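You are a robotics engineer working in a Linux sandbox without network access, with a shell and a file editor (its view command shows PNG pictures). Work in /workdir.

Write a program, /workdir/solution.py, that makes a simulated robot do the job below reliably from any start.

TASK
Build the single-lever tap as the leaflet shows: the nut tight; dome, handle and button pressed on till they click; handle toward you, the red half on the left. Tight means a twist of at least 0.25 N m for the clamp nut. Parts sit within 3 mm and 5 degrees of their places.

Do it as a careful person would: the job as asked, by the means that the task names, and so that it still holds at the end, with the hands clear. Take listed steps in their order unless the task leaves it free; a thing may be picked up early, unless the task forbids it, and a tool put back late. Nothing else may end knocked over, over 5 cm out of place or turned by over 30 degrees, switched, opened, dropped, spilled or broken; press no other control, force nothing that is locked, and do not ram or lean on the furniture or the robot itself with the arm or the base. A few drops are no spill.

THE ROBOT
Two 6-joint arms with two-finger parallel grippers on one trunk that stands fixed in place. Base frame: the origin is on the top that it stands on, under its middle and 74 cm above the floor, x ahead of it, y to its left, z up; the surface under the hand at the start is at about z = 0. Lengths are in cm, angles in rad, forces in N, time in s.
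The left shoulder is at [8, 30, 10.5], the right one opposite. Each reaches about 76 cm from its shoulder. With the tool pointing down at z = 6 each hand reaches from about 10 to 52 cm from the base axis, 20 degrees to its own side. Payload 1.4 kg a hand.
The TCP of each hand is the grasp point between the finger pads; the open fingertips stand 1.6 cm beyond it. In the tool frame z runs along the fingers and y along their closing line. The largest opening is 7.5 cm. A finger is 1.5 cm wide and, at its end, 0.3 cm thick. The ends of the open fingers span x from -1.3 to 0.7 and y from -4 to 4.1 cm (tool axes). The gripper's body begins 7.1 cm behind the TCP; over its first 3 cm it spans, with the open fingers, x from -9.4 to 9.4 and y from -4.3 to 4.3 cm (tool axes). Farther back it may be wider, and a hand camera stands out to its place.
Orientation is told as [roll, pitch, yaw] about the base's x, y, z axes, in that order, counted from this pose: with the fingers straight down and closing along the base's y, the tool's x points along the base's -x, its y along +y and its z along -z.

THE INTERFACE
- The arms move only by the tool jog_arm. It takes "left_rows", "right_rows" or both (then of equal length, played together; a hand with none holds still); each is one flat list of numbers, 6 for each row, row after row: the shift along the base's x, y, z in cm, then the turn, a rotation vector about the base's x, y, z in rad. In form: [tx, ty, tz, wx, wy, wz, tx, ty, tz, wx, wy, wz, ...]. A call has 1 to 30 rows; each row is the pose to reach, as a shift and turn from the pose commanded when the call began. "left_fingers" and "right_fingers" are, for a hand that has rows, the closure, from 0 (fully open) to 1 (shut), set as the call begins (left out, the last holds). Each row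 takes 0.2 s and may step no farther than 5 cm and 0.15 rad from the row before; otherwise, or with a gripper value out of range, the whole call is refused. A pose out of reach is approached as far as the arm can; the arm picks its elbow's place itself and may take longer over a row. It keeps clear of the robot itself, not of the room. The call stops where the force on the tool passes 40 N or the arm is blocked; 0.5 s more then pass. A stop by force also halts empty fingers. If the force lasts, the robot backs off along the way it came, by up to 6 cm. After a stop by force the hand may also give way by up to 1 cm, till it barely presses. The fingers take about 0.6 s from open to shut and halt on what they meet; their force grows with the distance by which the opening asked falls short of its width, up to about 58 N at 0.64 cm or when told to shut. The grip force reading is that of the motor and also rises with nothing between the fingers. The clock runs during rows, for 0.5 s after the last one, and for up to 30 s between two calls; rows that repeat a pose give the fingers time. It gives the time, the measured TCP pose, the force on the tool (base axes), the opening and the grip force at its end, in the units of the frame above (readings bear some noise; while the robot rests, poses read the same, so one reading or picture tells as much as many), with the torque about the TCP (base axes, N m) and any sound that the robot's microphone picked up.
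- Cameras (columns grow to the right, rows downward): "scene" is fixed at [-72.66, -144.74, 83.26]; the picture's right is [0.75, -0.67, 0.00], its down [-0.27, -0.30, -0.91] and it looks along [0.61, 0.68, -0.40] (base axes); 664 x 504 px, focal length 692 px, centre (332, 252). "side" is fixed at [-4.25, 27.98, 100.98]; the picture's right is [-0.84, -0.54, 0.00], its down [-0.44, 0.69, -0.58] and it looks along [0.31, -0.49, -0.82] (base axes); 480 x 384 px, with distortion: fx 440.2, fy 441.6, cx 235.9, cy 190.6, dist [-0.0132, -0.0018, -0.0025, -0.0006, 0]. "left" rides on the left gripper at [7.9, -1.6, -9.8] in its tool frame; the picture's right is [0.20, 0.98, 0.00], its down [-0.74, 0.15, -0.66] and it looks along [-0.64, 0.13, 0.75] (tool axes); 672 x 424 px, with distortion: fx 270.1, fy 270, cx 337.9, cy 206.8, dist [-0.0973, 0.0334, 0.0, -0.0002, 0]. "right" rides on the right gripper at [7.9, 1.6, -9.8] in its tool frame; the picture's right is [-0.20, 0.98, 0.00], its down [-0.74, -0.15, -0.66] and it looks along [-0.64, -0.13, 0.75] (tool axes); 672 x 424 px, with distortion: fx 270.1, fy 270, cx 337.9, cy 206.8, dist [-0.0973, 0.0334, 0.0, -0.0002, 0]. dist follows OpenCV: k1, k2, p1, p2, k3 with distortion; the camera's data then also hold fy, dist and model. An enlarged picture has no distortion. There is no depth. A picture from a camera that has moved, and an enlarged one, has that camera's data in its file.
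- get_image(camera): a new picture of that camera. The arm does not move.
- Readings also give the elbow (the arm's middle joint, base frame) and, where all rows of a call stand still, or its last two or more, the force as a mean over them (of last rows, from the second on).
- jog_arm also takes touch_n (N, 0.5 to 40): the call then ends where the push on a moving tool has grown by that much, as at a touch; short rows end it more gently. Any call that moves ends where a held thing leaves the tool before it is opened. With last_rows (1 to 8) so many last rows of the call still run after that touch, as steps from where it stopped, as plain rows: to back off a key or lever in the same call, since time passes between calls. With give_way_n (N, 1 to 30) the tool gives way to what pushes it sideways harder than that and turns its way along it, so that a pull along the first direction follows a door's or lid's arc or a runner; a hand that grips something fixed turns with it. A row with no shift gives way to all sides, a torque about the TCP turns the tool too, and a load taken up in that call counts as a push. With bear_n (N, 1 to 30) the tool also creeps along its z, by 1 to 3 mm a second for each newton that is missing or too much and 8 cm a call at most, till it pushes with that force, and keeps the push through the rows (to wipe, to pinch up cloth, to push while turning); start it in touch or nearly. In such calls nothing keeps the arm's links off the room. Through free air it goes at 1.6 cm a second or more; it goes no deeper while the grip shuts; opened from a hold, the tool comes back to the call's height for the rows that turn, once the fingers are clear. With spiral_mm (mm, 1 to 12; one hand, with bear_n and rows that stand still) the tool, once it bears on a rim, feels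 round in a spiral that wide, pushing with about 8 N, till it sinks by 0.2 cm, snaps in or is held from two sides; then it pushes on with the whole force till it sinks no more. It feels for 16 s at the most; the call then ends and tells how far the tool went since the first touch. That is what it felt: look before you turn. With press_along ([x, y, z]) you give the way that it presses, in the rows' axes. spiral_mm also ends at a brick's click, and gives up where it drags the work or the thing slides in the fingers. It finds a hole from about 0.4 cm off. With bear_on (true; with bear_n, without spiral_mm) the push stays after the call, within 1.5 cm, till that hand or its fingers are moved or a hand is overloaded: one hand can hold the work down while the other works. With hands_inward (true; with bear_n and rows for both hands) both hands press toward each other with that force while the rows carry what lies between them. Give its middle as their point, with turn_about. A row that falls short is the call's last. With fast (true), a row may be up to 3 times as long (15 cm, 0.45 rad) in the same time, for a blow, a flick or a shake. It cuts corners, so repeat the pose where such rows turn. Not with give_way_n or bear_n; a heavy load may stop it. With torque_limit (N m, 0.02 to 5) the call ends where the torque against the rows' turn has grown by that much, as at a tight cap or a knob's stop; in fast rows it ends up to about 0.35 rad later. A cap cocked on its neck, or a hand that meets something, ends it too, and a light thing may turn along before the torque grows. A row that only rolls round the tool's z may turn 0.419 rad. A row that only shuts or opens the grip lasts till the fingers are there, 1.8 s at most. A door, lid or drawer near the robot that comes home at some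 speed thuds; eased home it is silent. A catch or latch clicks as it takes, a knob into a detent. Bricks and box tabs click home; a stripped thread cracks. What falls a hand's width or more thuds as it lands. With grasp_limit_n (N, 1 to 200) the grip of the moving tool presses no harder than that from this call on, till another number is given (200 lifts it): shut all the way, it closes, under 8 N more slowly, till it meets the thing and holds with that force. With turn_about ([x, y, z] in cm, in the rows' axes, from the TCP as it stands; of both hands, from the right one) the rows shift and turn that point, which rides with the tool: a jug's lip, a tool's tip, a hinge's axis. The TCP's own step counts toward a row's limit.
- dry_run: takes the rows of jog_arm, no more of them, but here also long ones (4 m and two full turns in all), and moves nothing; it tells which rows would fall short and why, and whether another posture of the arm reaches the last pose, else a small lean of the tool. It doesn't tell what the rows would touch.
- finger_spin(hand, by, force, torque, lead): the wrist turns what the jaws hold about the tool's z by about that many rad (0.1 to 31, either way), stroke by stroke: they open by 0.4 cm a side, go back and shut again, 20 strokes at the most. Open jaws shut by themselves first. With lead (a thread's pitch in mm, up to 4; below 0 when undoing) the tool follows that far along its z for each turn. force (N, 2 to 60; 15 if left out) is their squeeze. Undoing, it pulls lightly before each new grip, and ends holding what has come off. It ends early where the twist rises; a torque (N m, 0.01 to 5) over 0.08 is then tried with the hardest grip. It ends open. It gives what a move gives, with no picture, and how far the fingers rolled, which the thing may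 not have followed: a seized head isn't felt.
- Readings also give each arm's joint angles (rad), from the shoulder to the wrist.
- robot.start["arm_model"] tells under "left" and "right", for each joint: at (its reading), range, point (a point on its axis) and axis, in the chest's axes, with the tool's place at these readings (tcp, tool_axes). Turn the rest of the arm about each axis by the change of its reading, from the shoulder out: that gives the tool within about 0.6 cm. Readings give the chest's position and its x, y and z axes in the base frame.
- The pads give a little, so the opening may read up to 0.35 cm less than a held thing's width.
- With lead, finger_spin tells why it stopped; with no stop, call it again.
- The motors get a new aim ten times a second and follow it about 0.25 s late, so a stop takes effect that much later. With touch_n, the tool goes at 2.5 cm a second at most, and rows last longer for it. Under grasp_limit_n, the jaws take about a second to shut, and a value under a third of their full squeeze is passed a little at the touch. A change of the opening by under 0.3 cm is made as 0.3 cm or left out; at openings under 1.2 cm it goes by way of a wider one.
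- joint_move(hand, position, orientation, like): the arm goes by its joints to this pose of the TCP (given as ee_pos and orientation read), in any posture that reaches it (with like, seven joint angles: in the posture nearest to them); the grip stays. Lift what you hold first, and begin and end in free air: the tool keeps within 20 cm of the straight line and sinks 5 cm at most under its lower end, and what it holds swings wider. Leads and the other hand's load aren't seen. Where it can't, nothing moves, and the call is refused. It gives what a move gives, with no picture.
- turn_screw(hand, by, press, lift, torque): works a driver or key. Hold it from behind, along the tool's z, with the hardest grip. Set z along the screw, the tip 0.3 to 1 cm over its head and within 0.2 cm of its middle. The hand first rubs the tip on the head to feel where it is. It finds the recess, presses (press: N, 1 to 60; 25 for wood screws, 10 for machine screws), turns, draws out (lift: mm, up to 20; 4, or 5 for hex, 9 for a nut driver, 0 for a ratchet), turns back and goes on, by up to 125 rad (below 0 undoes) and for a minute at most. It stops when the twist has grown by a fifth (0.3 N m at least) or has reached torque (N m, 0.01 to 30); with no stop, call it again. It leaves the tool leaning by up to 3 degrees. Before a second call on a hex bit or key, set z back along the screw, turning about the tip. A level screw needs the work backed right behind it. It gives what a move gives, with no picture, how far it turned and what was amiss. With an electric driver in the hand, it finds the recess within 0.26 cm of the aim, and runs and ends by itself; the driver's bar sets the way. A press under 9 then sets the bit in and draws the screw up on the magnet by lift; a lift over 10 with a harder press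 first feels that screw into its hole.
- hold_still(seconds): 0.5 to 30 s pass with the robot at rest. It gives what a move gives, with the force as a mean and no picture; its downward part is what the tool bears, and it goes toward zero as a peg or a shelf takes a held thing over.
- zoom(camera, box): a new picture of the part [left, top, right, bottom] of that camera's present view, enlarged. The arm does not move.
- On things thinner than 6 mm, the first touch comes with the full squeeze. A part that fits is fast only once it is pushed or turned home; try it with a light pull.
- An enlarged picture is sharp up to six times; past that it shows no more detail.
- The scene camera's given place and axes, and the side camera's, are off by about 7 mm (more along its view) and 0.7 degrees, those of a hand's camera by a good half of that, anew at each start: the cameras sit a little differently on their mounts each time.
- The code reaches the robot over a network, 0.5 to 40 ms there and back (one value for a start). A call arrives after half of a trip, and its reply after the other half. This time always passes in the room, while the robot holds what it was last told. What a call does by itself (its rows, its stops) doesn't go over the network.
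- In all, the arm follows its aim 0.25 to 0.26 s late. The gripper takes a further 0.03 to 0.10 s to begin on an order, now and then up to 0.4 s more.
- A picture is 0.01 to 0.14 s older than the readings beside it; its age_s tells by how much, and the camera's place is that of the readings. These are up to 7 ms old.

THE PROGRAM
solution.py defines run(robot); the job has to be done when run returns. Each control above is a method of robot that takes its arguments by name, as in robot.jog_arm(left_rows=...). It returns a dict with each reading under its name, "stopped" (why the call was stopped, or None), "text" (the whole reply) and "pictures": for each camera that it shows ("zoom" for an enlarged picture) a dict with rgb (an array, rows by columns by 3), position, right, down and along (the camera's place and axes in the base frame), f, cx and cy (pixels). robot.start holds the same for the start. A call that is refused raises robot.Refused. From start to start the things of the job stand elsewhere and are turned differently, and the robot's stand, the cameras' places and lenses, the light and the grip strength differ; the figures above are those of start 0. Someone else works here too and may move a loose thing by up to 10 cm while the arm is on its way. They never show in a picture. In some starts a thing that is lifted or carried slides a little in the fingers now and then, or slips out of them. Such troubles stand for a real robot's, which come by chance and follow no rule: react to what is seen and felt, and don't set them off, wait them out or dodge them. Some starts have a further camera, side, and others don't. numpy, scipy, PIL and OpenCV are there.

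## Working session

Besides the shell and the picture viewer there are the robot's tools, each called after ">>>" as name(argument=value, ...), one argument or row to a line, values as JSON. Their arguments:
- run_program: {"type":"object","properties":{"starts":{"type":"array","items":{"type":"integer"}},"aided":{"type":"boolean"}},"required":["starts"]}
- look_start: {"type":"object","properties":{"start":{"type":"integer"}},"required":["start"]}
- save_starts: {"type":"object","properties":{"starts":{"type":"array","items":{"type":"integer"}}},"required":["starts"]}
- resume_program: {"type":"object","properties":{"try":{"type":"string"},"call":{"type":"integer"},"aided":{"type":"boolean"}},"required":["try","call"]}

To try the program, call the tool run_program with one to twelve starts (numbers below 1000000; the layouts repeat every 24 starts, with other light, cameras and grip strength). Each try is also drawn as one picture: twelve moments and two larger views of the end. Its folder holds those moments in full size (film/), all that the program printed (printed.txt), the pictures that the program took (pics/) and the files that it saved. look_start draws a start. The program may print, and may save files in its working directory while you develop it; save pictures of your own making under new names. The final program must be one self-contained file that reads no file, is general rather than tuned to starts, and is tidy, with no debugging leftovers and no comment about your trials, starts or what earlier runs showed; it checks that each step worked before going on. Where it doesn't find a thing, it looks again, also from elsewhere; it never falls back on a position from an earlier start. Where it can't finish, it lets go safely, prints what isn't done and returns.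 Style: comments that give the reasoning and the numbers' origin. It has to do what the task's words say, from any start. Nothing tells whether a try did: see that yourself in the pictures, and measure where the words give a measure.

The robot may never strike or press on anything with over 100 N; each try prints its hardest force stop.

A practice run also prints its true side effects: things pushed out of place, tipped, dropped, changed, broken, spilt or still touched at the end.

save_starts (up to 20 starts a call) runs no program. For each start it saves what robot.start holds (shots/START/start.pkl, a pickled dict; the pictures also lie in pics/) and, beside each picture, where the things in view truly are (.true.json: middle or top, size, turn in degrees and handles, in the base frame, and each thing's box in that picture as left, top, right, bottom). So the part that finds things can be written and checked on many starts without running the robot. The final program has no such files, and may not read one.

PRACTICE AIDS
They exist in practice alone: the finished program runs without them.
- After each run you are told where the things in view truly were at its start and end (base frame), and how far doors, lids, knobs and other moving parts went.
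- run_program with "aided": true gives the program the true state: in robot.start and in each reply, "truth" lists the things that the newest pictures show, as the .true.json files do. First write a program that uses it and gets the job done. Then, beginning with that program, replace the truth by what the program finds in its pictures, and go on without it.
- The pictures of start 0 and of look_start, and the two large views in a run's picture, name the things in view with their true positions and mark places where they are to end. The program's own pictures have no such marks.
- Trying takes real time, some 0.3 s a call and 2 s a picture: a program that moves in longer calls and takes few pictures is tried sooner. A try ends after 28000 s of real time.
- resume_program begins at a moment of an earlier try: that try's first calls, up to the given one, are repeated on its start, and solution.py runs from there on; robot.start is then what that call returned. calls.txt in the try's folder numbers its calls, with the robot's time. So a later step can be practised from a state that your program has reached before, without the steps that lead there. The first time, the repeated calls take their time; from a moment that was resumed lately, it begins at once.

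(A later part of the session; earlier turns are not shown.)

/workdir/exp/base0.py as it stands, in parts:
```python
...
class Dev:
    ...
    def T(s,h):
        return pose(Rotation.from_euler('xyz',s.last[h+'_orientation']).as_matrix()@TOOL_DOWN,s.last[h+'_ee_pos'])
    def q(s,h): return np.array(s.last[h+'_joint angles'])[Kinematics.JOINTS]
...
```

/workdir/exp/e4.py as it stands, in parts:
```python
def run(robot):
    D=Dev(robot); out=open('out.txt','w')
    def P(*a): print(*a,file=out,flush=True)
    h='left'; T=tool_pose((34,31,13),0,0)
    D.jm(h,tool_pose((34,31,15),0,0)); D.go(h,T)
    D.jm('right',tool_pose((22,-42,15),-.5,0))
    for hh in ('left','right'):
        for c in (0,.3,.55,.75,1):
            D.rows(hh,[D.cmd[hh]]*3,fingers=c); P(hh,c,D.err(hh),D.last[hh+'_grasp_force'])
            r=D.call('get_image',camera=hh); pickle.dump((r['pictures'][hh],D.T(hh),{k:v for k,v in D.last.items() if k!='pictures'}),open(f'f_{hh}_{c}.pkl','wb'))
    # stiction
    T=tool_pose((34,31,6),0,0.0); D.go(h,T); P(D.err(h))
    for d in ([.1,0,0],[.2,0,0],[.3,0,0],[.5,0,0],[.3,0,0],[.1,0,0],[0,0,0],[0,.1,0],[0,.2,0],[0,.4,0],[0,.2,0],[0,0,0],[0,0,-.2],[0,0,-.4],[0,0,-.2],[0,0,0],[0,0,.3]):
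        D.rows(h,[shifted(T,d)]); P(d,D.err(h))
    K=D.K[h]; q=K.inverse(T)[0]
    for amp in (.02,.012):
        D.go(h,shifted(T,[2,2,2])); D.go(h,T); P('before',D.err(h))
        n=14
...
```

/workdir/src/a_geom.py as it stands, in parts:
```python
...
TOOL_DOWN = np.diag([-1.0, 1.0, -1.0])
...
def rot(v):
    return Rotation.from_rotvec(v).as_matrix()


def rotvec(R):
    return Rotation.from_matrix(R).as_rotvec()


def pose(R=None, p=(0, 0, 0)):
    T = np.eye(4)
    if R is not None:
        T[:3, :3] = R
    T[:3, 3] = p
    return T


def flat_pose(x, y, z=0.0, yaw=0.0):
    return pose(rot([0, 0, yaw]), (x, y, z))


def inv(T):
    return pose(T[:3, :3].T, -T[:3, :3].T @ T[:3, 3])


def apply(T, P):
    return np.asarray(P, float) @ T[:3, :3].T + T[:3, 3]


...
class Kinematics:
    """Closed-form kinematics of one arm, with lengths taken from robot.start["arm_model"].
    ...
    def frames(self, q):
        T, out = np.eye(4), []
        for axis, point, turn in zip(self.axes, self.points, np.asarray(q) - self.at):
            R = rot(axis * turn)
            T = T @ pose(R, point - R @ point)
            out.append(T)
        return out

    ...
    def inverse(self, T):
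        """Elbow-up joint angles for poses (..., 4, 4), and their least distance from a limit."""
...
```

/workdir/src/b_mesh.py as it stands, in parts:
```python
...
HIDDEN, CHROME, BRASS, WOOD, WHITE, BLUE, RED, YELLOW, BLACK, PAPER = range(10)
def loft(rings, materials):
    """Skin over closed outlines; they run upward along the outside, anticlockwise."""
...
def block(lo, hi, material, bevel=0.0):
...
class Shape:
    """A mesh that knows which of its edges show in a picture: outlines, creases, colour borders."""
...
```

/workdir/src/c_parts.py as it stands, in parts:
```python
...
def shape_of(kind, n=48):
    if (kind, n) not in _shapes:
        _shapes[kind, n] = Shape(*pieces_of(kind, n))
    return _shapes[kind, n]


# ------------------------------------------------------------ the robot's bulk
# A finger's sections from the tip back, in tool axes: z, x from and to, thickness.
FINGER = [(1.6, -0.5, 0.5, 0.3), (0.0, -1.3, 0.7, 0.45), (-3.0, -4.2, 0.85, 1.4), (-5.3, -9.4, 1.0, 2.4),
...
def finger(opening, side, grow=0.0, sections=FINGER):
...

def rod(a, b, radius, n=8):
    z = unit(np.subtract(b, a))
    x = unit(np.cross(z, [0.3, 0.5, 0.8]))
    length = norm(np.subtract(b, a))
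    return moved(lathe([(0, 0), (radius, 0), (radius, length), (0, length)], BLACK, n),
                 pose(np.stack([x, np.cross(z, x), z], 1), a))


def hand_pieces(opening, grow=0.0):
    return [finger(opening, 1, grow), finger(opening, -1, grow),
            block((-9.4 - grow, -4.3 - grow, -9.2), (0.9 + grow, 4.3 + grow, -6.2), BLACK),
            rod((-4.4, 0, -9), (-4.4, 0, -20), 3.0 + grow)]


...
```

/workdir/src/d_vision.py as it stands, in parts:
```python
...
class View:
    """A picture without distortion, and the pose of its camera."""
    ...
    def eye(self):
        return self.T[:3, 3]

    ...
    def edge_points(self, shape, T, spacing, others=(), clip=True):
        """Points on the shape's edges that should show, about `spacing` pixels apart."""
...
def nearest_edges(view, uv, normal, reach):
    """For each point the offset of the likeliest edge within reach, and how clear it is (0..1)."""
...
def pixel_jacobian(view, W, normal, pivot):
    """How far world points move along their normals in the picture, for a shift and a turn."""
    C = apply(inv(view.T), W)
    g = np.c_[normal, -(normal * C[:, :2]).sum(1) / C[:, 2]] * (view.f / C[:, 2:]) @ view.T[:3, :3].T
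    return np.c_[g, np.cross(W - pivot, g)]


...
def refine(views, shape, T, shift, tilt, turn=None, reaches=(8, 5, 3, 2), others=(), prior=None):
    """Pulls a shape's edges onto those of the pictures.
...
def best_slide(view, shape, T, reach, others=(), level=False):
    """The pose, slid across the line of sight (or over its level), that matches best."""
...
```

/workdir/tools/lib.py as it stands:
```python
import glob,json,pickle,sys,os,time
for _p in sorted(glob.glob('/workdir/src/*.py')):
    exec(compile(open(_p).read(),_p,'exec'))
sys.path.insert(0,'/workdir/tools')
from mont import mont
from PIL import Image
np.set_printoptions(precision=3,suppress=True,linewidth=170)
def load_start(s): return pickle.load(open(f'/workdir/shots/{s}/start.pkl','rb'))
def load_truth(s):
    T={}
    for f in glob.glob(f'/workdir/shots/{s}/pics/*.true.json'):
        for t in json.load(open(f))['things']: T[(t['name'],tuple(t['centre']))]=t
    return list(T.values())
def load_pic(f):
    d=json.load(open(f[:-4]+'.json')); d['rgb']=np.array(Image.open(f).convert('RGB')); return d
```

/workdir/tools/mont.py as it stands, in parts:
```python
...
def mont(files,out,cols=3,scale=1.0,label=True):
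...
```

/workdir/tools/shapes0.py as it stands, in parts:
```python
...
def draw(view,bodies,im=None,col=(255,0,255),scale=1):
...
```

```bash
cd /workdir; grep -v -E '^(right_|chest|left_(orient|joint|elbow|open|grasp|wrist))' runs/008_start0/out.txt | sed -e 's/fk \[[^]]*\]//' -e 's/   */ /g' | cut -c1-330
```

```text
left 0 t3.9 pos [33.9 30.97 12.96] e [-0.1 -0.03 -0.04] [-0.2 0.5 -0.1] dq [ 0. 0.004 -0.001 0.006 -0.002 0. ] F [0.5, -0.3, 1.0] M [-0.05, 0.04, 0.01] op 7.49 0.0
left 0.3 t5.2 pos [33.89 30.98 12.98] e [-0.11 -0.02 -0.02] [-0.2 0.3 -0.1] dq [ 0. 0.001 -0. 0.005 -0.004 -0.002] F [1.8, 0.7, -0.1] M [-0.01, 0.04, 0.04] op 5.30 0.1
left 0.55 t6.6 pos [33.87 30.97 12.98] e [-0.13 -0.03 -0.02] [ 0. 0.3 -0.2] dq [ 0.001 0.001 -0. 0.005 0. -0.002] F [0.1, -0.3, 0.4] M [0.02, -0.02, 0.04] op 3.41 0.2
left 0.75 t8.1 pos [33.89 31.05 12.97] e [-0.11 0.05 -0.03] [ 0.1 0.4 -0.2] dq [ 0. 0.001 -0. 0.005 0.002 -0.004] F [0.6, 0.7, -0.6] M [-0.02, 0.01, -0.01] op 1.90 0.1
left 1 t9.5 pos [33.9 31.09 12.97] e [-0.1 0.09 -0.03] [-0.1 0.3 -0.3] dq [-0.004 0.001 -0. 0.005 -0.002 -0.007] F [0.8, -0.3, -0.4] M [-0.02, 0.01, 0.0] op 0.00 44.5
right 0 t10.6 pos [ 22.12 -42.11 14.93] e [ 0.12 -0.11 -0.07] [-0.1 0.1 -0.1] dq [-0. 0.006 -0.003 -0.003 0.002 0.001] F [0.6, 0.6, 0.8] M [0.0, 0.03, 0.01] op 7.49 0.0
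right 0.3 t12.0 pos [ 22.12 -42.08 14.95] e [ 0.12 -0.08 -0.05] [-0.1 0.1 -0.1] dq [ 0.002 0.004 -0.003 -0.003 0.002 0.003] F [1.3, -0.6, 0.4] M [-0.05, -0.01, 0.04] op 5.30 0.1
right 0.55 t13.3 pos [ 22.13 -42.08 14.95] e [ 0.13 -0.08 -0.05] [-0.2 -0. -0.1] dq [ 0.002 0.004 -0.003 -0.003 0.002 0.003] F [0.1, 0.0, 0.4] M [-0.01, -0.02, 0.04] op 3.41 0.0
right 0.75 t14.7 pos [ 22.13 -42.08 14.95] e [ 0.13 -0.08 -0.05] [-0.2 -0. -0.1] dq [ 0.002 0.004 -0.003 -0.003 0.002 0.003] F [1.6, -1.2, -0.5] M [0.01, 0.0, 0.0] op 1.90 0.0
right 1 t16.0 pos [ 22.13 -42.08 14.94] e [ 0.13 -0.08 -0.06] [-0.2 -0. -0.1] dq [ 0.002 0.004 -0.003 -0.003 0.002 0.003] F [0.0, -0.4, 0.3] M [0.02, 0.0, -0.02] op 0.00 44.0
t17.1 pos [34.08 31.11 6.3 ] e [0.08 0.11 0.3 ] [-0.1 -0.1 -0. ] dq [-0.004 -0.001 -0.012 0.011 -0.002 -0.004] F [1.5, -0.2, 1.3] M [-0.01, 0.09, 0.02] op 0.00
[0.1, 0, 0] t17.9 pos [33.99 31.02 6.15] e [-0.11 0.02 0.15] [-0.1 0.2 -0.1] dq [-0.002 -0.003 -0.003 0.01 -0.002 -0.004] F [-1.0, -0.8, -0.1] M [-0.01, 0.04, -0.02] op 0.00
[0.2, 0, 0] t18.6 pos [34.01 31.02 6.1 ] e [-0.19 0.02 0.1 ] [-0.1 0.3 -0.1] dq [-0.002 -0.003 -0.001 0.009 -0.002 -0.002] F [-2.3, 0.8, -0.3] M [-0.02, 0.06, 0.02] op 0.00
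[0.3, 0, 0] t19.3 pos [34.02 31.06 6.06] e [-0.28 0.06 0.06] [-0.1 0.4 0. ] dq [-0.002 -0.005 0.004 0.008 -0.002 -0.002] F [-1.5, 0.1, -1.0] M [0.01, 0.03, -0.02] op 0.00
[0.5, 0, 0] t20.0 pos [34.42 31.04 6.12] e [-0.08 0.04 0.12] [-0.1 0. 0. ] dq [-0.002 -0.003 -0.001 0.004 -0.002 -0.002] F [-0.3, 0.4, 0.6] M [0.0, 0.04, -0.02] op 0.00
[0.3, 0, 0] t20.8 pos [34.36 31.09 6.15] e [0.06 0.09 0.15] [-0.1 -0. 0.1] dq [-0.004 0.002 -0.008 0.008 -0.002 -0.002] F [3.0, -0.2, 0.4] M [0.02, 0.01, 0.0] op 0.00
[0.1, 0, 0] t21.5 pos [34.05 31.06 5.89] e [-0.05 0.06 -0.11] [-0.1 0.6 0. ] dq [-0.002 0.009 -0.007 0.008 -0.002 -0.002] F [1.2, -0.5, -0.9] M [-0.02, -0.03, 0.0] op 0.00
[0, 0, 0] t22.2 pos [33.97 31.07 5.92] e [-0.03 0.07 -0.08] [-0.1 0.6 0. ] dq [-0.002 0.009 -0.006 0.007 -0.002 -0.002] F [0.6, 0.0, 0.9] M [0.03, 0.01, -0.01] op 0.00
[0, 0.1, 0] t22.9 pos [33.89 31.15 5.93] e [-0.11 0.05 -0.07] [-0.1 0.7 0.1] dq [-0.003 0.008 -0.006 0.011 -0.002 0.001] F [-1.8, -1.4, -0.7] M [0.02, -0.02, 0.04] op 0.00
[0, 0.2, 0] t23.6 pos [33.93 31.13 5.94] e [-0.07 -0.07 -0.06] [-0.1 0.6 0.1] dq [ 0. 0.006 -0.004 0.007 -0.002 0.004] F [1.7, 0.4, 0.5] M [-0.01, 0.04, 0.04] op 0.00
[0, 0.4, 0] t24.4 pos [33.91 31.33 5.95] e [-0.09 -0.07 -0.05] [-0.1 0.6 0.1] dq [ 0.002 0.008 -0.004 0.009 -0.002 0.004] F [0.6, -0.1, 1.1] M [0.02, -0.01, 0.02] op 0.00
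[0, 0.2, 0] t25.1 pos [33.88 31.21 5.94] e [-0.12 0.01 -0.06] [-0.1 0.6 0. ] dq [-0.001 0.008 -0.004 0.009 -0.002 -0.001] F [0.3, 0.6, -0.6] M [0.05, 0.02, 0.02] op 0.00
[0, 0, 0] t25.8 pos [33.91 31.12 5.92] e [-0.09 0.12 -0.08] [-0.1 0.6 0.1] dq [-0.004 0.006 -0.005 0.007 -0.002 -0.004] F [0.4, -0.1, -0.5] M [0.0, -0.02, -0.03] op 0.00
[0, 0, -0.2] t26.5 pos [33.95 31.02 5.8 ] e [-0.05 0.02 0. ] [-0.1 0.4 0. ] dq [ 0. 0.006 -0.007 0.008 -0.002 0. ] F [0.2, 0.6, 0.2] M [-0.01, -0.01, 0.01] op 0.00
[0, 0, -0.4] t27.3 pos [33.97 31.04 5.69] e [-0.03 0.04 0.09] [-0.1 0.3 0.1] dq [-0.002 0.004 -0.007 0.008 -0.002 0. ] F [0.7, 0.4, 0.4] M [-0.01, 0.01, 0.01] op 0.00
[0, 0, -0.2] t28.0 pos [33.91 31.08 5.71] e [-0.09 0.08 -0.09] [-0.1 0.4 0.2] dq [-0.004 0.004 -0.002 0.005 -0.002 0. ] F [1.5, 0.2, -0.5] M [0.0, -0.02, 0.03] op 0.00
[0, 0, 0] t28.7 pos [33.91 30.96 5.77] e [-0.09 -0.04 -0.23] [-0.1 0.5 0.1] dq [ 0. 0.006 0.002 0. -0.002 0.001] F [0.8, 1.0, -0.7] M [0.04, -0.02, -0.02] op 0.00
[0, 0, 0.3] t29.4 pos [33.86 31.02 6.05] e [-0.14 0.02 -0.25] [-0.1 0.5 0.1] dq [ 0. 0.005 0.004 -0.001 -0.002 0.001] F [-0.3, -0.6, -1.2] M [-0.03, -0.06, 0.02] op 0.00
before t31.4 pos [33.93 31.04 6.02] e [-0.07 0.04 0.02] [-0.1 0.5 0.1] dq [-0.002 0.006 -0.006 0.009 -0.002 -0.002] F [2.0, 1.1, 0.0] M [-0.02, 0.03, -0.06] op 0.00
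dither 0.02 t34.9 pos [33.95 31.03 5.98] e [-0.05 0.03 -0.02] [ 0. 0. -0.2] dq [ 0. -0.001 0.002 0. 0. -0.004] F [-0.3, -0.6, -0.1] M [0.03, 0.0, -0.03] op 0.00
before t36.8 pos [33.84 31. 6.02] e [-0.16 0. 0.02] [-0.1 0.1 -0.1] dq [ 0. -0.005 0.004 0.002 -0.002 -0.002] F [-3.1, -0.8, 0.5] M [0.0, 0.07, 0.0] op 0.00
dither2 0.02 t40.7 pos [33.98 31.01 5.95] e [-0.02 0.01 -0.05] [ 0. 0.1 -0.2] dq [ 0. 0.001 0.001 0. 0. -0.004] F [1.0, 0.0, 0.9] M [0.03, 0.0, 0.01] op 0.00
before t42.5 pos [33.94 31.21 5.88] e [-0.06 0.21 -0.12] [ 0. 0.3 -0.1] dq [-0.006 0.004 0.001 0. 0. -0.007] F [3.5, 0.1, 0.4] M [0.01, 0.01, -0.03] op 0.00
dither 0.012 t46.1 pos [34.04 30.95 6.06] e [ 0.04 -0.05 0.06] [-0. -0.2 -0.2] dq [ 0.003 -0.001 -0.003 0.002 0. -0.002] F [2.6, 0.8, -0.5] M [0.03, 0.06, -0.02] op 0.00
before t48.0 pos [33.78 30.95 6.06] e [-0.22 -0.05 0.06] [ 0. 0.3 -0.1] dq [ 0.001 -0.005 0.004 0.005 0. 0.001] F [-1.5, -0.3, -0.7] M [0.02, 0.02, 0.01] op 0.00
dither2 0.012 t51.9 pos [34.03 31.06 5.97] e [ 0.03 0.06 -0.03] [ 0. 0. -0.2] dq [ 0. 0.001 -0.001 0. 0. -0.004] F [-0.3, 0.9, 0.4] M [-0.02, 0.01, -0.02] op 0.00
clock: 54.8
left_ee_pos: [33.9, 31.14, 1.64]
left_ft_force: [-1.4, -0.7, -0.1]
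left joints allow a turn about the tool's z of: [2.094, -2.094]
stopped in row 8 (left hand): the force on the tool changed by as much as was asked; the commanded pose now lies on the row's line, as far along as the tool got stopped in row 8 (left hand): the force on the tool changed by as much as was asked; the commanded pose now lies on the row's line, as far along as the tool got
t54.8 pos [33.9 31.14 1.64] e [-0.1 0.14 2.64] [ 0. 0. -0.2] dq [-0.004 -0.05 -0.051 0.1 0. -0.007] F [-1.4, -0.7, -0.1] M [0.02, 0.03, -0.01] op 0.00
still t55.9 pos [33.91 31.05 1.61] e [ 0.01 -0.09 -0.03] [0. 0. 0.1] dq [ 0.004 0. -0. 0. 0. 0.005] F [-0.6, 0.2, -1.2] M [0.02, 0.01, 0.04] op 0.00
up3 t57.2 pos [33.92 30.98 4.32] e [ 0.02 -0.16 -0.32] [0. 0.4 0.2] dq [ 0.005 0.012 -0.001 -0.004 0. 0.008] F [-0.5, 0.3, -1.6] M [0.01, -0.04, -0.02] op 0.00
clock: 61.4
left_ee_pos: [33.89, 31.01, 1.7]
left_ft_force: [1.0, -0.1, 0.0]
left joints allow a turn about the tool's z of: [2.094, -2.094]
stopped in row 10 (left hand): the force on the tool changed by as much as was asked; the commanded pose now lies on the row's line, as far along as the tool got stopped in row 10 (left hand): the force on the tool changed by as much as was asked; the commanded pose now lies on the row's line, as far along as the tool got
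t61.4 pos [33.89 31.01 1.7 ] e [-0.11 0.01 2.7 ] [0. 0.3 0. ] dq [ 0.001 -0.047 -0.057 0.109 0. 0.001] F [1.0, -0.1, 0.0] M [0.04, 0.05, -0.01] op 0.00
still t62.6 pos [33.91 31.01 1.68] e [ 0.02 0. -0.02] [-0. 0. 0.1] dq [ 0.001 -0.001 -0. -0.001 0. 0.002] F [0.7, -0.5, 0.9] M [-0.01, 0.04, 0.02] op 0.00
up3 t63.9 pos [33.86 31.11 4.27] e [-0.03 0.1 -0.43] [-0. 0.2 0.2] dq [-0.001 0.008 0.009 -0.013 0. 0.002] F [-1.7, -1.1, -0.4] M [0.0, -0.03, -0.01] op 0.00
clock: 69.1
left_ee_pos: [34.04, 31.03, 1.53]
left_ft_force: [1.7, -0.5, 6.8]
left_mean force: [0.07, 0.01, 4.34]
left joints allow a turn about the tool's z of: [2.094, -2.094]
t69.1 pos [34.04 31.03 1.53] e [ 0.04 0.03 -1.47] [ 0.1 -0.3 0.1] dq [ 0. 0.017 0.038 -0.062 0. 0.001] F [1.7, -0.5, 6.8] M [-0.02, -0.02, 0.02] op 0.00
still t70.2 pos [34.03 31. 1.52] e [-0.01 -0.03 -0.01] [-0. 0.1 -0.1] dq [ 0.001 0. -0. 0.001 0. -0.001] F [1.4, 0.1, 5.6] M [0.0, -0.01, -0.03] op 0.00
up3 t71.6 pos [33.91 30.96 3.46] e [-0.13 -0.07 -1.07] [-0.1 0.6 -0.1] dq [ 0.001 0.017 0.025 -0.03 0. -0.001] F [0.0, -0.5, -0.5] M [0.0, -0.02, -0.04] op 0.00
2.4 t74.2 pos [34.1 30.96 2.57] e [ 0.1 -0.04 0.17] [ 0.1 -0.2 0. ] dq [ 0.001 -0.002 -0.006 0.005 0.002 0.001] F [-1.1, 1.2, -0.2] M [-0.02, 0.02, 0.01] op 0.00
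2.2 t75.1 pos [34.12 31.01 2.39] e [0.12 0.01 0.19] [ 0.1 -0.1 0. ] dq [ 0.001 -0.002 -0.008 0.006 0.002 0.001] F [0.1, 0.5, 1.0] M [-0.02, 0.02, 0.03] op 0.00
2 t76.0 pos [34.09 30.99 2.15] e [ 0.09 -0.01 0.15] [ 0.1 -0.2 0. ] dq [ 0.001 -0.002 -0.005 0.004 0.002 0.001] F [-0.9, 0.7, 0.6] M [-0.01, 0.03, 0.0] op 0.00
1.8 t77.0 pos [34.15 31.03 1.95] e [0.15 0.03 0.15] [ 0.1 -0.2 0. ] dq [ 0.001 -0. -0.008 0.005 0.002 0.001] F [-0.1, 0.7, 0.7] M [0.0, 0.05, 0.0] op 0.00
1.6 t77.9 pos [34.03 31. 1.76] e [0.03 0. 0.16] [ 0.1 -0.1 0. ] dq [ 0.001 -0.002 -0.004 0.005 0.002 0.001] F [-0.9, 0.0, 0.8] M [0.02, 0.01, 0.03] op 0.00
1.4 t78.8 pos [34.06 30.97 1.61] e [ 0.06 -0.03 0.21] [ 0.1 -0.2 0. ] dq [ 0.001 -0.005 -0.005 0.006 0.002 0.001] F [0.2, 0.4, 0.6] M [-0.01, 0.01, 0.0] op 0.00
1.2 t79.7 pos [34.07 30.94 1.56] e [ 0.07 -0.06 0.36] [ 0.1 -0.2 0. ] dq [ 0.001 -0.008 -0.008 0.011 0. 0.001] F [0.2, 0.1, 4.1] M [-0.02, 0.0, 0.01] op 0.00
1 t80.7 pos [34.06 30.98 1.53] e [ 0.06 -0.02 0.53] [ 0.1 -0.2 0. ] dq [ 0.001 -0.009 -0.012 0.017 0.002 0.001] F [-1.1, 0.3, 4.3] M [-0.03, -0.05, -0.03] op 0.00
0.6 t81.6 pos [34.08 31. 1.51] e [0.08 0. 0.91] [ 0.1 -0.3 0. ] dq [ 0.001 -0.016 -0.019 0.032 0.002 0.001] F [2.3, 0.5, 5.8] M [-0.03, -0.02, 0.02] op 0.00
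0.2 t82.5 pos [34.08 31.05 1.46] e [0.08 0.05 1.26] [ 0.1 -0.3 0.1] dq [ 0. -0.023 -0.027 0.045 0.002 0.001] F [-2.0, -1.3, 9.0] M [-0.01, -0.09, -0.03] op 0.00
-0.2 t83.4 pos [34.09 30.95 1.46] e [ 0.09 -0.05 1.66] [ 0.1 -0.3 0. ] dq [ 0.001 -0.03 -0.034 0.059 0.002 0.001] F [1.7, 0.0, 11.2] M [-0.02, -0.04, 0.01] op 0.00
```

```bash
cd /workdir
cat > /tmp/f.py <<'E'
exec(open('tools/calib.py').read())
st=load_start(0); K=Kinematics(st['arm_model']['left'],np.array(st['chest position']))
def jac(K,q):
    F=K.frames(q); p=(F[-1]@K.home)[:3,3]
    return np.array([np.r_[np.cross(T[:3,:3]@a,p-apply(T,o))/100,T[:3,:3]@a] for T,a,o in zip(F,K.axes,K.points)]).T
X=[];Y=[]
for s in (0,11):
  L=pickle.load(open(f'runs/008_start{s}/log.pkl','rb'))
  for n,name,k,r,last,cmd in L:
    if name!='jog_arm' or 'left_rows' not in k or 60<n<68 or 54<n<60: continue
    q=np.array(r['left_joint angles'])[K.JOINTS]; dq=q-K.inverse(cmd['left'])[0]
    if r['stopped']: continue
    X.append(dq); Y.append(jac(K,q).T@np.r_[r['left_ft_force'],r['left_wrist_torque']])
X=np.array(X);Y=np.array(Y)
for j in range(6):
    k=(X[:,j]@Y[:,j])/(X[:,j]@X[:,j]); A=np.c_[X[:,j],np.sign(X[:,j])]; c=np.linalg.lstsq(A,Y[:,j],rcond=None)[0]; print(j,k,c,np.std(Y[:,j]-A@c))
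print(np.c_[X,Y][-8:])
ims=[]
for h in ('left','right'):
  for c in (.3,.75,1):
    P,T,r=pickle.load(open(f'runs/008_start0/f_{h}_{c}.pkl','rb')); v=View(P); o=r[h+'_opening']
    im=draw(v,[(Shape(finger(o,1),finger(o,-1)),T)],scale=1.3)
    ims.append(im[150:,190:690])
mont(ims,'/tmp/a.png',3,1.0)
E
python /tmp/f.py
```

```text
0 5.943334636106536 [20.794 -0.046] 0.17171474680879256
1 65.9245675153813 [103.025  -0.409] 0.36077232449407015
2 64.24489728861037 [65.733 -0.019] 0.4808402501429763
3 3.145159210515462 [ 6.13  -0.066] 0.34419883310086447
4 1.209596529046125 [ 8.905 -0.016] 0.10550884590683764
5 6.837798260623448 [ 8.493 -0.006] 0.03631731921153085
[[ 0.    -0.005  0.001  0.002 -0.002  0.001  0.043  0.028 -0.112 -0.108 -0.029 -0.006]
 [-0.002 -0.007 -0.001  0.003 -0.002  0.001  0.109 -0.663 -0.62  -0.039 -0.041 -0.007]
 [-0.002 -0.01  -0.006  0.011 -0.002  0.001  0.082 -0.966 -0.919 -0.054 -0.041  0.024]
 [-0.002 -0.011 -0.009  0.017 -0.002  0.001  0.154 -1.127 -0.917  0.089 -0.081  0.012]
 [-0.002 -0.018 -0.018  0.032 -0.002  0.001  0.043 -1.947 -1.814 -0.048  0.002  0.005]
 [ 0.    -0.025 -0.026  0.045 -0.002  0.001  0.188 -2.856 -2.046  0.485 -0.099  0.007]
 [ 0.    -0.032 -0.034  0.061 -0.002  0.001  0.159 -3.201 -2.555  0.276 -0.097  0.013]
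 [ 0.001  0.001  0.014 -0.009 -0.002  0.003  0.114  0.143  0.268  0.091 -0.092  0.042]]
```

View /tmp/a.png

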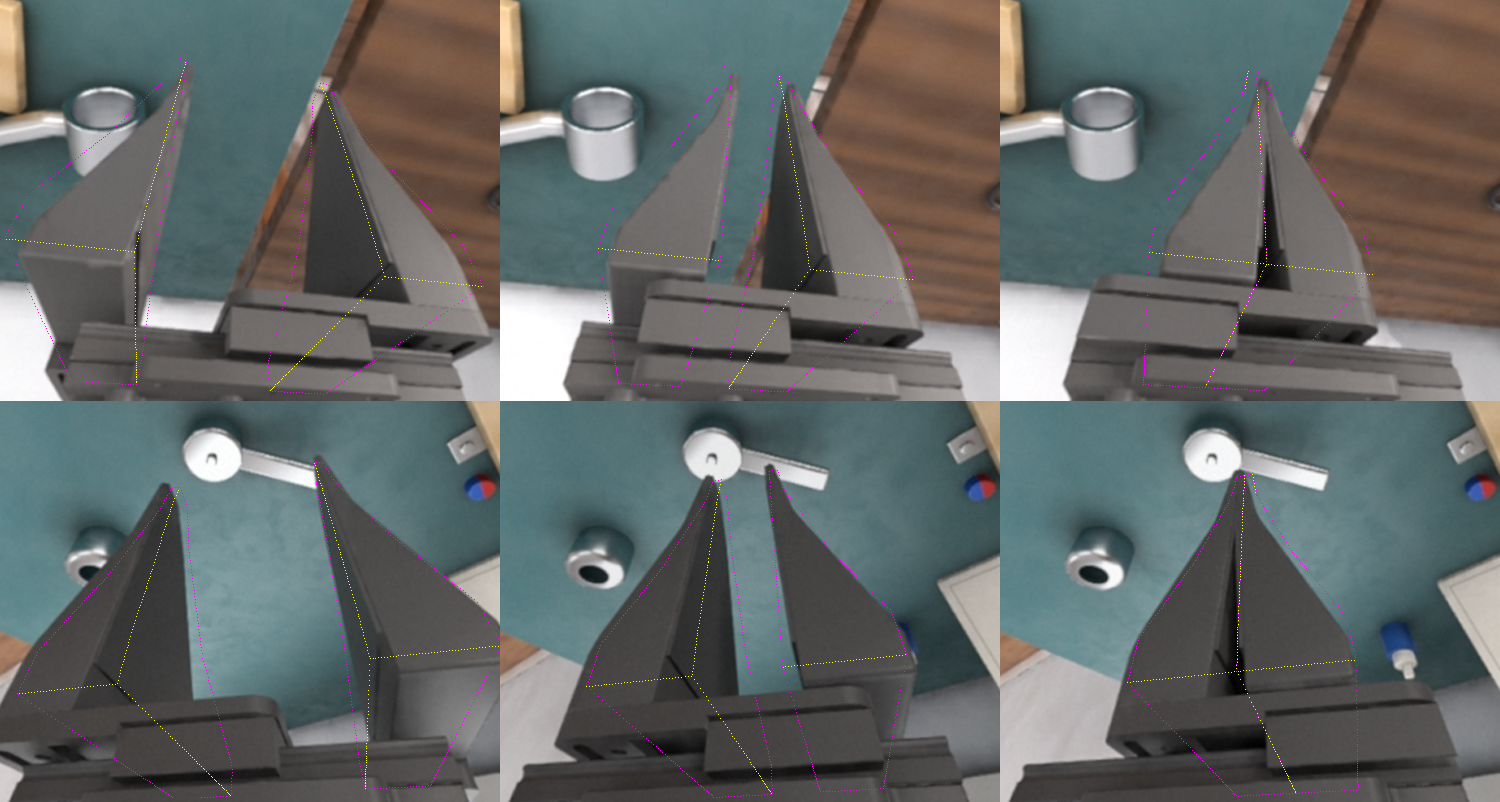

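```bash
cd /workdir; cat > /tmp/f.py <<'E'
exec(open('tools/calib.py').read())
def mount(h):
    s=1 if h=='right' else -1
    return pose(Rotation.from_matrix(np.array([[-.203*s,.979,0],[-.738,-.153*s,-.657],[-.643,-.133*s,.754]]).T).as_matrix(),(7.9,1.63*s,-9.77))
groups=[]; given=[]
for s in range(24):
    st=load_start(s)
    for h in ('left','right'):
        T=pose(Rotation.from_euler('xyz',st[h+'_orientation']).as_matrix()@TOOL_DOWN,st[h+'_ee_pos'])
        given.append((inv(T)@View(st['pictures'][h]).T)[:3,3]-mount(h)[:3,3])
        g=[(View(st['pictures'][h],mount(h)),7.5)]
        if s in (0,11):
            for c in (0,.3,.55,.75):
                P,T,r=pickle.load(open(f'runs/008_start{s}/f_{h}_{c}.pkl','rb')); g.append((View(P,mount(h)),r[h+'_opening']))
        groups.append([g,np.eye(4)])
given=np.array(given); print('given',given.mean(0),given.std(0))
Z=[1.6,1.35,0,-1.2,-2.6,-4.0,-5.4]
p=np.array([[-.3,.3,0,.2],[-.5,.45,0,.3],[-1.3,.7,0,.4],[-2.4,.8,.03,.8],[-3.8,.85,.08,1.3],[-5.5,.9,.12,1.8],[-7.5,1,.16,2.1]],float); p0=p.copy()
def mk(p,o):
    out=[]
    for side in (1,-1):
        rings=[]
        for z,(x0,x1,i,t) in zip(Z,p):
            y0,y1=side*(o/2+i),side*(o/2+t)
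            if side<0: y0,y1=y1,y0
            rings.insert(0,np.array([(x0,y0,z),(x1,y0,z),(x1,y1,z),(x0,y1,z)]))
        ends=[r.mean(0)+1e-3*(r-r.mean(0)) for r in (rings[0],rings[-1])]
        out.append(loft([ends[0]]+rings+[ends[1]],[HIDDEN]+[BLACK]*len(Z)))
    sh=Shape(*out); sh.creased[:]=False
    return sh
for g in groups:
    v=g[0][0][0]; sh=mk(p,7.5); g[1]=best_slide(v,sh,np.eye(4),14).T
for it,reach in enumerate((10,8,8,6,6,4,4,3,3,2,2)):
    nk=p.size; N=nk+6*len(groups); H=np.zeros((N,N)); G=np.zeros(N)
    sd=np.tile([.5,.2,.1,.3],len(Z)); sd[[2,6,10]]=.02
    H[:nk,:nk]=np.diag(1/sd**2); G[:nk]=(p0-p).ravel()/sd**2; cache={}; sc=[]
    for j,g in enumerate(groups):
        T=g[1]; piv=T[:3,3]; s=slice(nk+6*j,nk+6*j+6)
        for v,o in g[0]:
            if o not in cache:
                sh=mk(p,o); cache[o]=sh,[(mk(p+1e-3*np.eye(nk)[k].reshape(p.shape),o).vertices-sh.vertices)/1e-3 for k in range(nk)]
            sh,dV=cache[o]; e=v.edge_points(sh,T,3); 
            keep=e['uv'][:,1]<315
            e={k:(x[keep] if k!='own' else x) for k,x in e.items()}
            off,cl=nearest_edges(v,e['uv'],e['normal'],reach)
            Jp=pixel_jacobian(v,apply(T,e['P']),e['normal'],piv); E=sh.edges[e['edge']]
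            Jk=np.stack([((d[E[:,0]]*(1-e['t'])+d[E[:,1]]*e['t'])@T[:3,:3].T*Jp[:,:3]).sum(1) for d in dV],1)
            J=np.c_[Jk,Jp]; w=cl/(1+(off/(.4*reach))**2)/4
            ix=np.r_[:nk,nk+6*j:nk+6*j+6]; H[np.ix_(ix,ix)]+=J.T@(J*w[:,None]); G[ix]+=J.T@(w*off)
            sc.append(((abs(off)<1)&(cl>.2)).mean())
        S=np.diag([1/.25**2]*3+[1/.008**2]*3); H[s,s]+=S; G[s]-=S@np.r_[piv,rotvec(T[:3,:3])]
    x=np.linalg.solve(H,G); p+=x[:nk].reshape(p.shape)
    for j,g in enumerate(groups):
        st=x[nk+6*j:nk+6*j+6]; piv=g[1][:3,3]; R=rot(st[3:]); g[1]=pose(R,piv+st[:3]-R@piv)@g[1]
    print(reach,np.round(np.percentile(sc,[5,25,50,90]),2))
print(np.c_[Z,p].round(2))
M=np.array([np.r_[g[1][:3,3],np.degrees(rotvec(g[1][:3,:3]))] for g in groups])
print(M[::2].mean(0),M[::2].std(0)); print(M[1::2].mean(0),M[1::2].std(0)); print([round(np.corrcoef(given[:,k],M[:,k])[0,1],2) for k in range(3)])
ims=[draw(v,[(mk(p,o),g[1])],scale=1.3)[150:480,170:770] for g in (groups[0],groups[23]) for v,o in (g[0][0],g[0][3])]
mont(ims,'/tmp/a.png',2,1.0)
E
python /tmp/f.py
```

```text
given [-0.052  0.003  0.021] [0.068 0.07  0.059]
10 [0.11 0.22 0.28 0.48]
8 [0.47 0.63 0.81 0.91]
8 [0.77 0.93 0.95 0.98]
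6 [0.88 0.94 0.96 0.99]
6 [0.9  0.94 0.96 0.99]
4 [0.9  0.95 0.96 0.99]
4 [0.91 0.94 0.96 0.99]
3 [0.91 0.95 0.97 0.99]
3 [0.92 0.95 0.96 0.99]
2 [0.92 0.95 0.97 0.99]
2 [0.91 0.94 0.96 0.99]
[[ 1.6  -0.36  0.58  0.02  0.27]
 [ 1.35 -0.62  0.65  0.    0.3 ]
 [ 0.   -1.82  0.65  0.01  0.54]
 [-1.2  -2.89  0.67  0.08  0.75]
 [-2.6  -4.16  0.7   0.17  1.31]
 [-4.   -5.42  0.71  0.25  1.89]
 [-5.4  -7.5   0.6   0.32  2.56]]
[-0.108  0.131  0.023 -0.037 -0.009  0.014] [0.323 0.27  0.232 0.217 0.135 0.141]
[ 0.064 -0.071 -0.105  0.132  0.031 -0.081] [0.368 0.253 0.286 0.153 0.183 0.099]
[np.float64(-0.05), np.float64(0.04), np.float64(-0.23)]
```

View /tmp/a.png

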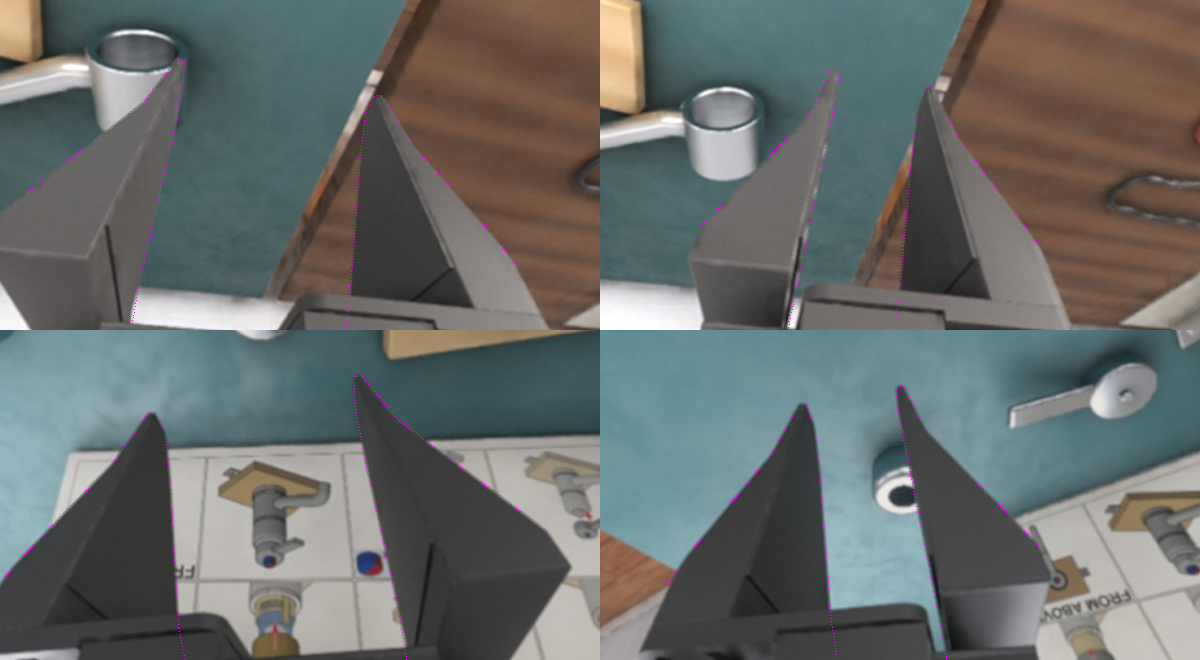

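```bash
cd /workdir; python - <<'E'
import re
s=open('src/c_parts.py').read()
a=s.index("# A finger's sections"); b=s.index("def rod(")
s=s[:a]+'''# A finger's sections from the tip back, in tool axes: z, x from and to, inner and outer face.
# They are fitted to the fingers' outlines in the hand cameras.
FINGER = [(1.6, -0.36, 0.58, 0.02, 0.27), (1.35, -0.62, 0.65, 0.0, 0.3), (0.0, -1.82, 0.65, 0.01, 0.54),
          (-1.2, -2.89, 0.67, 0.08, 0.75), (-2.6, -4.16, 0.7, 0.17, 1.31), (-4.0, -5.42, 0.71, 0.25, 1.89),
          (-5.4, -7.5, 0.6, 0.32, 2.56), (-6.8, -9.4, 0.6, 0.32, 2.6)]
TIP = FINGER[0][0]


def finger(opening, side, grow=0.0, count=len(FINGER)):
    rings = []
    for k, (z, x0, x1, inner, outer) in enumerate(FINGER[:count]):
        y0, y1 = sorted((side * (opening / 2 + inner - grow), side * (opening / 2 + outer + grow)))
        z += grow * (k == 0)
        rings.insert(0, np.array([(x0 - grow, y0, z), (x1 + grow, y0, z), (x1 + grow, y1, z), (x0 - grow, y1, z)]))
    ends = [r.mean(0) + 1e-3 * (r - r.mean(0)) for r in (rings[0], rings[-1])]
    return loft([ends[0]] + rings + [ends[1]], [HIDDEN] + [BLACK] * count)


'''+s[b:]
s=s.replace("block((-9.4 - grow, -4.3 - grow, -9.2), (0.9 + grow, 4.3 + grow, -6.2), BLACK)","block((-9.4 - grow, -6.2 - grow, -8.0), (1.6 + grow, 6.2 + grow, -6.5), BLACK)")
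open('src/c_parts.py','w').write(s)
E
cat > /tmp/f.py <<'E'
exec(open('tools/calib.py').read())
def mount(h):
    s=1 if h=='right' else -1
    return pose(Rotation.from_matrix(np.array([[-.203*s,.979,0],[-.738,-.153*s,-.657],[-.643,-.133*s,.754]]).T).as_matrix(),(7.9,1.63*s,-9.77))
data={}
for run in ('005_start0','005_start24'):
    L=pickle.load(open(f'runs/{run}/log.pkl','rb')); fs=sorted(glob.glob(f'runs/{run}/pics/*_right.png'))[1:]
    R=[r for n,name,k,r,last,cmd in L if name=='get_image']; print(len(fs),len(R))
    st=load_start(0); K=Kinematics(st['arm_model']['right'],np.array(st['chest position'])); obs=[]
    fsh=Shape(finger(7.5,1,0,6),finger(7.5,-1,0,6)); fsh.creased[:]=False; Ms=[]
    for f,r in zip(fs,R):
        v=View(load_pic(f),mount('right')); F=refine([v],fsh,best_slide(v,fsh,np.eye(4),14).T,.3,.004,reaches=(8,5,3,2,2),prior=np.eye(4)); Ms.append(np.r_[F.T[:3,3],F.score])
    print(np.mean(Ms,0),np.std(Ms,0)); M=inv(F.T)@mount('right')
    for f,r in zip(fs,R):
        q=np.array(r['right_joint angles'])[K.JOINTS]; T=pose(Rotation.from_euler('xyz',r['right_orientation']).as_matrix()@TOOL_DOWN,r['right_ee_pos'])
        v=View(load_pic(f),T@M); v.blockers=[(Shape(*hand_pieces(7.5,.15)),T)]
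        T0=flat_pose(36.6,-25.3,0,math.pi); sh=shape_of('tap')
        F=refine([v],sh,best_slide(v,sh,T0,40).T,2,.08,reaches=(10,8,5,3,2,2))
        print(T[:3,3].round(0),round(F.score,2),F.count,F.T[:3,3].round(2),np.degrees(rotvec(F.T[:3,:3]@T0[:3,:3].T)).round(1),(np.sqrt(np.diag(F.covariance))*[1,1,1,57,57,57]).round(2) if F.count else '')
        if F.score>.55 and F.count>150: obs.append((q,T,inv(T)@F.T,F.covariance))
    data[run]=obs
pickle.dump(data,open('/tmp/obs.pkl','wb'))
E
python /tmp/f.py
```

```text
15 15
[ 0.288 -0.175 -0.146  0.737] [0.223 0.195 0.347 0.156]Traceback (most recent call last):
  File "/tmp/f.py", line 15, in <module>
    q=np.array(r['right_joint angles'])[K.JOINTS]; T=pose(Rotation.from_euler('xyz',r['right_orientation']).as_matrix()@TOOL_DOWN,r['right_ee_pos'])
               ~^^^^^^^^^^^^^^^^^^^^^^
KeyError: 'right_joint angles'
```

```bash
cd /workdir; sed -i 's/R=\[r for n,name/R=[last for n,name/' /tmp/f.py; sed -i 's/print(np.mean(Ms,0),np.std(Ms,0))/print(np.array(Ms)[:8].round(2).tolist())/' /tmp/f.py; python /tmp/f.py
```

```text
15 15
[[0.18, -0.02, 0.01, 0.64], [0.2, -0.02, -0.01, 0.63], [0.2, -0.45, -0.01, 0.55], [0.22, -0.44, -0.03, 0.68], [0.6, -0.14, -0.6, 0.94], [0.14, -0.01, 0.11, 0.6], [0.6, -0.14, -0.64, 1.0], [0.6, -0.14, -0.64, 0.98]]
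[ 36. -25.  17.] 0.89 478 [ 36.33 -25.38   0.63] [0.9 0.  0.5] [0.04 0.02 0.06 0.18 0.25 0.34]
[ 38. -25.  14.] 0.9 460 [ 36.34 -25.56   0.55] [0.9 0.1 0.5] [0.03 0.01 0.04 0.15 0.24 0.37]
[ 38. -25.  14.] 0.79 482 [ 36.56 -25.73   0.54] [2.  0.1 0.6] [0.02 0.02 0.04 0.18 0.2  0.24]
[ 38. -25.  14.] 0.9 453 [ 36.33 -25.17   0.6 ] [0.2 0.5 0.3] [0.02 0.03 0.05 0.21 0.17 0.28]
[ 36. -25.  14.] 0.83 489 [ 36.72 -25.73   0.6 ] [2.3 1.3 0.5] [0.02 0.02 0.05 0.23 0.19 0.27]
[ 36. -25.  14.] 0.85 457 [ 36.63 -24.83   0.79] [0.2 1.  0.1] [0.01 0.04 0.06 0.28 0.18 0.31]
[ 36. -25.  22.] 0.91 308 [ 36.32 -25.36   0.26] [0.6 0.1 1. ] [0.09 0.03 0.12 0.26 0.22 0.41]
[ 28. -25.   8.] 0.91 259 [ 36.36 -25.46   0.72] [1.  0.5 0.3] [0.06 0.03 0.06 0.38 0.36 0.45]
[ 28. -25.  16.] 0.89 486 [ 36.26 -25.38   0.68] [1.  0.6 0.3] [0.05 0.02 0.07 0.29 0.34 0.38]
[ 38. -35.  10.] 0.84 313 [ 36.72 -25.88   0.98] [1.6 0.7 0.4] [0.03 0.04 0.06 0.58 0.38 0.24]
[ 34. -14.  10.] 0.89 262 [ 36.44 -25.09   0.72] [0.6 0.7 0.6] [0.05 0.08 0.11 0.87 0.45 0.56]
[ 45. -40.  10.] 0.87 283 [ 36.81 -25.82   1.2 ] [1.8 0.7 0.3] [0.04 0.09 0.09 0.45 0.35 0.35]
[ 22. -25.  12.] 0.89 201 [ 36.46 -25.36   0.86] [ 1.2 -0.1  0.3] [0.21 0.09 0.28 1.4  1.76 0.98]
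[ 40. -25.  28.] 0.0 0 [ 35.05 -26.92  -0.3 ] [0. 0. 0.] 
[ 36. -25.  17.] 0.91 462 [ 36.31 -25.43   0.59] [0.9 0.2 0.4] [0.04 0.02 0.06 0.18 0.25 0.38]
15 15
[[-0.35, 0.04, 0.66, 0.9], [-0.36, 0.04, 0.68, 0.93], [-0.36, 0.05, 0.64, 0.88], [-0.36, 0.04, 0.68, 0.96], [-0.37, 0.05, 0.69, 0.92], [-0.34, 0.05, 0.65, 0.81], [-0.36, 0.04, 0.68, 0.97], [-0.36, 0.04, 0.65, 0.89]]
[ 36. -25.  17.] 0.87 501 [ 36.68 -25.31  -0.19] [0.5 1.1 0.4] [0.04 0.02 0.06 0.2  0.26 0.31]
[ 38. -25.  14.] 0.87 455 [ 36.76 -25.47  -0.19] [0.5 1.2 0.1] [0.04 0.02 0.05 0.17 0.25 0.37]
[ 38. -25.  14.] 0.8 477 [ 36.73 -25.29  -0.22] [0.7 1.  0.4] [0.02 0.02 0.05 0.19 0.21 0.26]
[ 38. -25.  14.] 0.84 461 [ 36.66 -25.33  -0.12] [ 0.9  1.6 -0.5] [0.02 0.03 0.05 0.23 0.2  0.29]
[ 36. -25.  14.] 0.84 529 [ 36.64 -25.43  -0.28] [1.  0.9 0.4] [0.02 0.03 0.06 0.24 0.23 0.27]
[ 36. -25.  14.] 0.82 505 [ 36.74 -25.15  -0.16] [ 0.7  1.5 -0.1] [0.02 0.03 0.06 0.3  0.23 0.29]
[ 36. -25.  22.] 0.9 326 [ 36.94 -25.32  -0.1 ] [0.5 0.7 0.6] [0.09 0.03 0.11 0.25 0.24 0.41]
[ 28. -25.   8.] 0.93 273 [ 36.71 -25.32  -0.41] [0.7 1.6 0.1] [0.07 0.03 0.07 0.4  0.41 0.46]
[ 28. -25.  16.] 0.85 493 [ 36.42 -25.32  -0.41] [ 0.6  1.6 -0.2] [0.06 0.03 0.09 0.32 0.39 0.43]
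[ 38. -35.  10.] 0.85 326 [ 36.87 -25.47  -0.16] [0.5 0.8 0. ] [0.03 0.05 0.07 0.55 0.4  0.27]
[ 34. -14.  10.] 0.92 274 [ 36.64 -25.32  -0.35] [0.9 1.9 0.2] [0.07 0.1  0.13 0.96 0.48 0.63]
[ 45. -40.  10.] 0.89 319 [ 36.91 -25.52  -0.05] [0.5 0.7 0.3] [0.03 0.09 0.1  0.44 0.35 0.36]
[ 22. -25.  12.] 0.91 201 [ 36.46 -25.34  -0.35] [ 1.1 -0.8  0.2] [0.24 0.09 0.34 1.57 1.93 1.02]
[ 40. -25.  28.] 0.0 0 [ 34.95 -26.97  -0.35] [0. 0. 0.] 
[ 36. -25.  17.] 0.86 470 [ 36.6  -25.35  -0.19] [0.6 1.3 0.2] [0.04 0.02 0.07 0.2  0.28 0.38]
```

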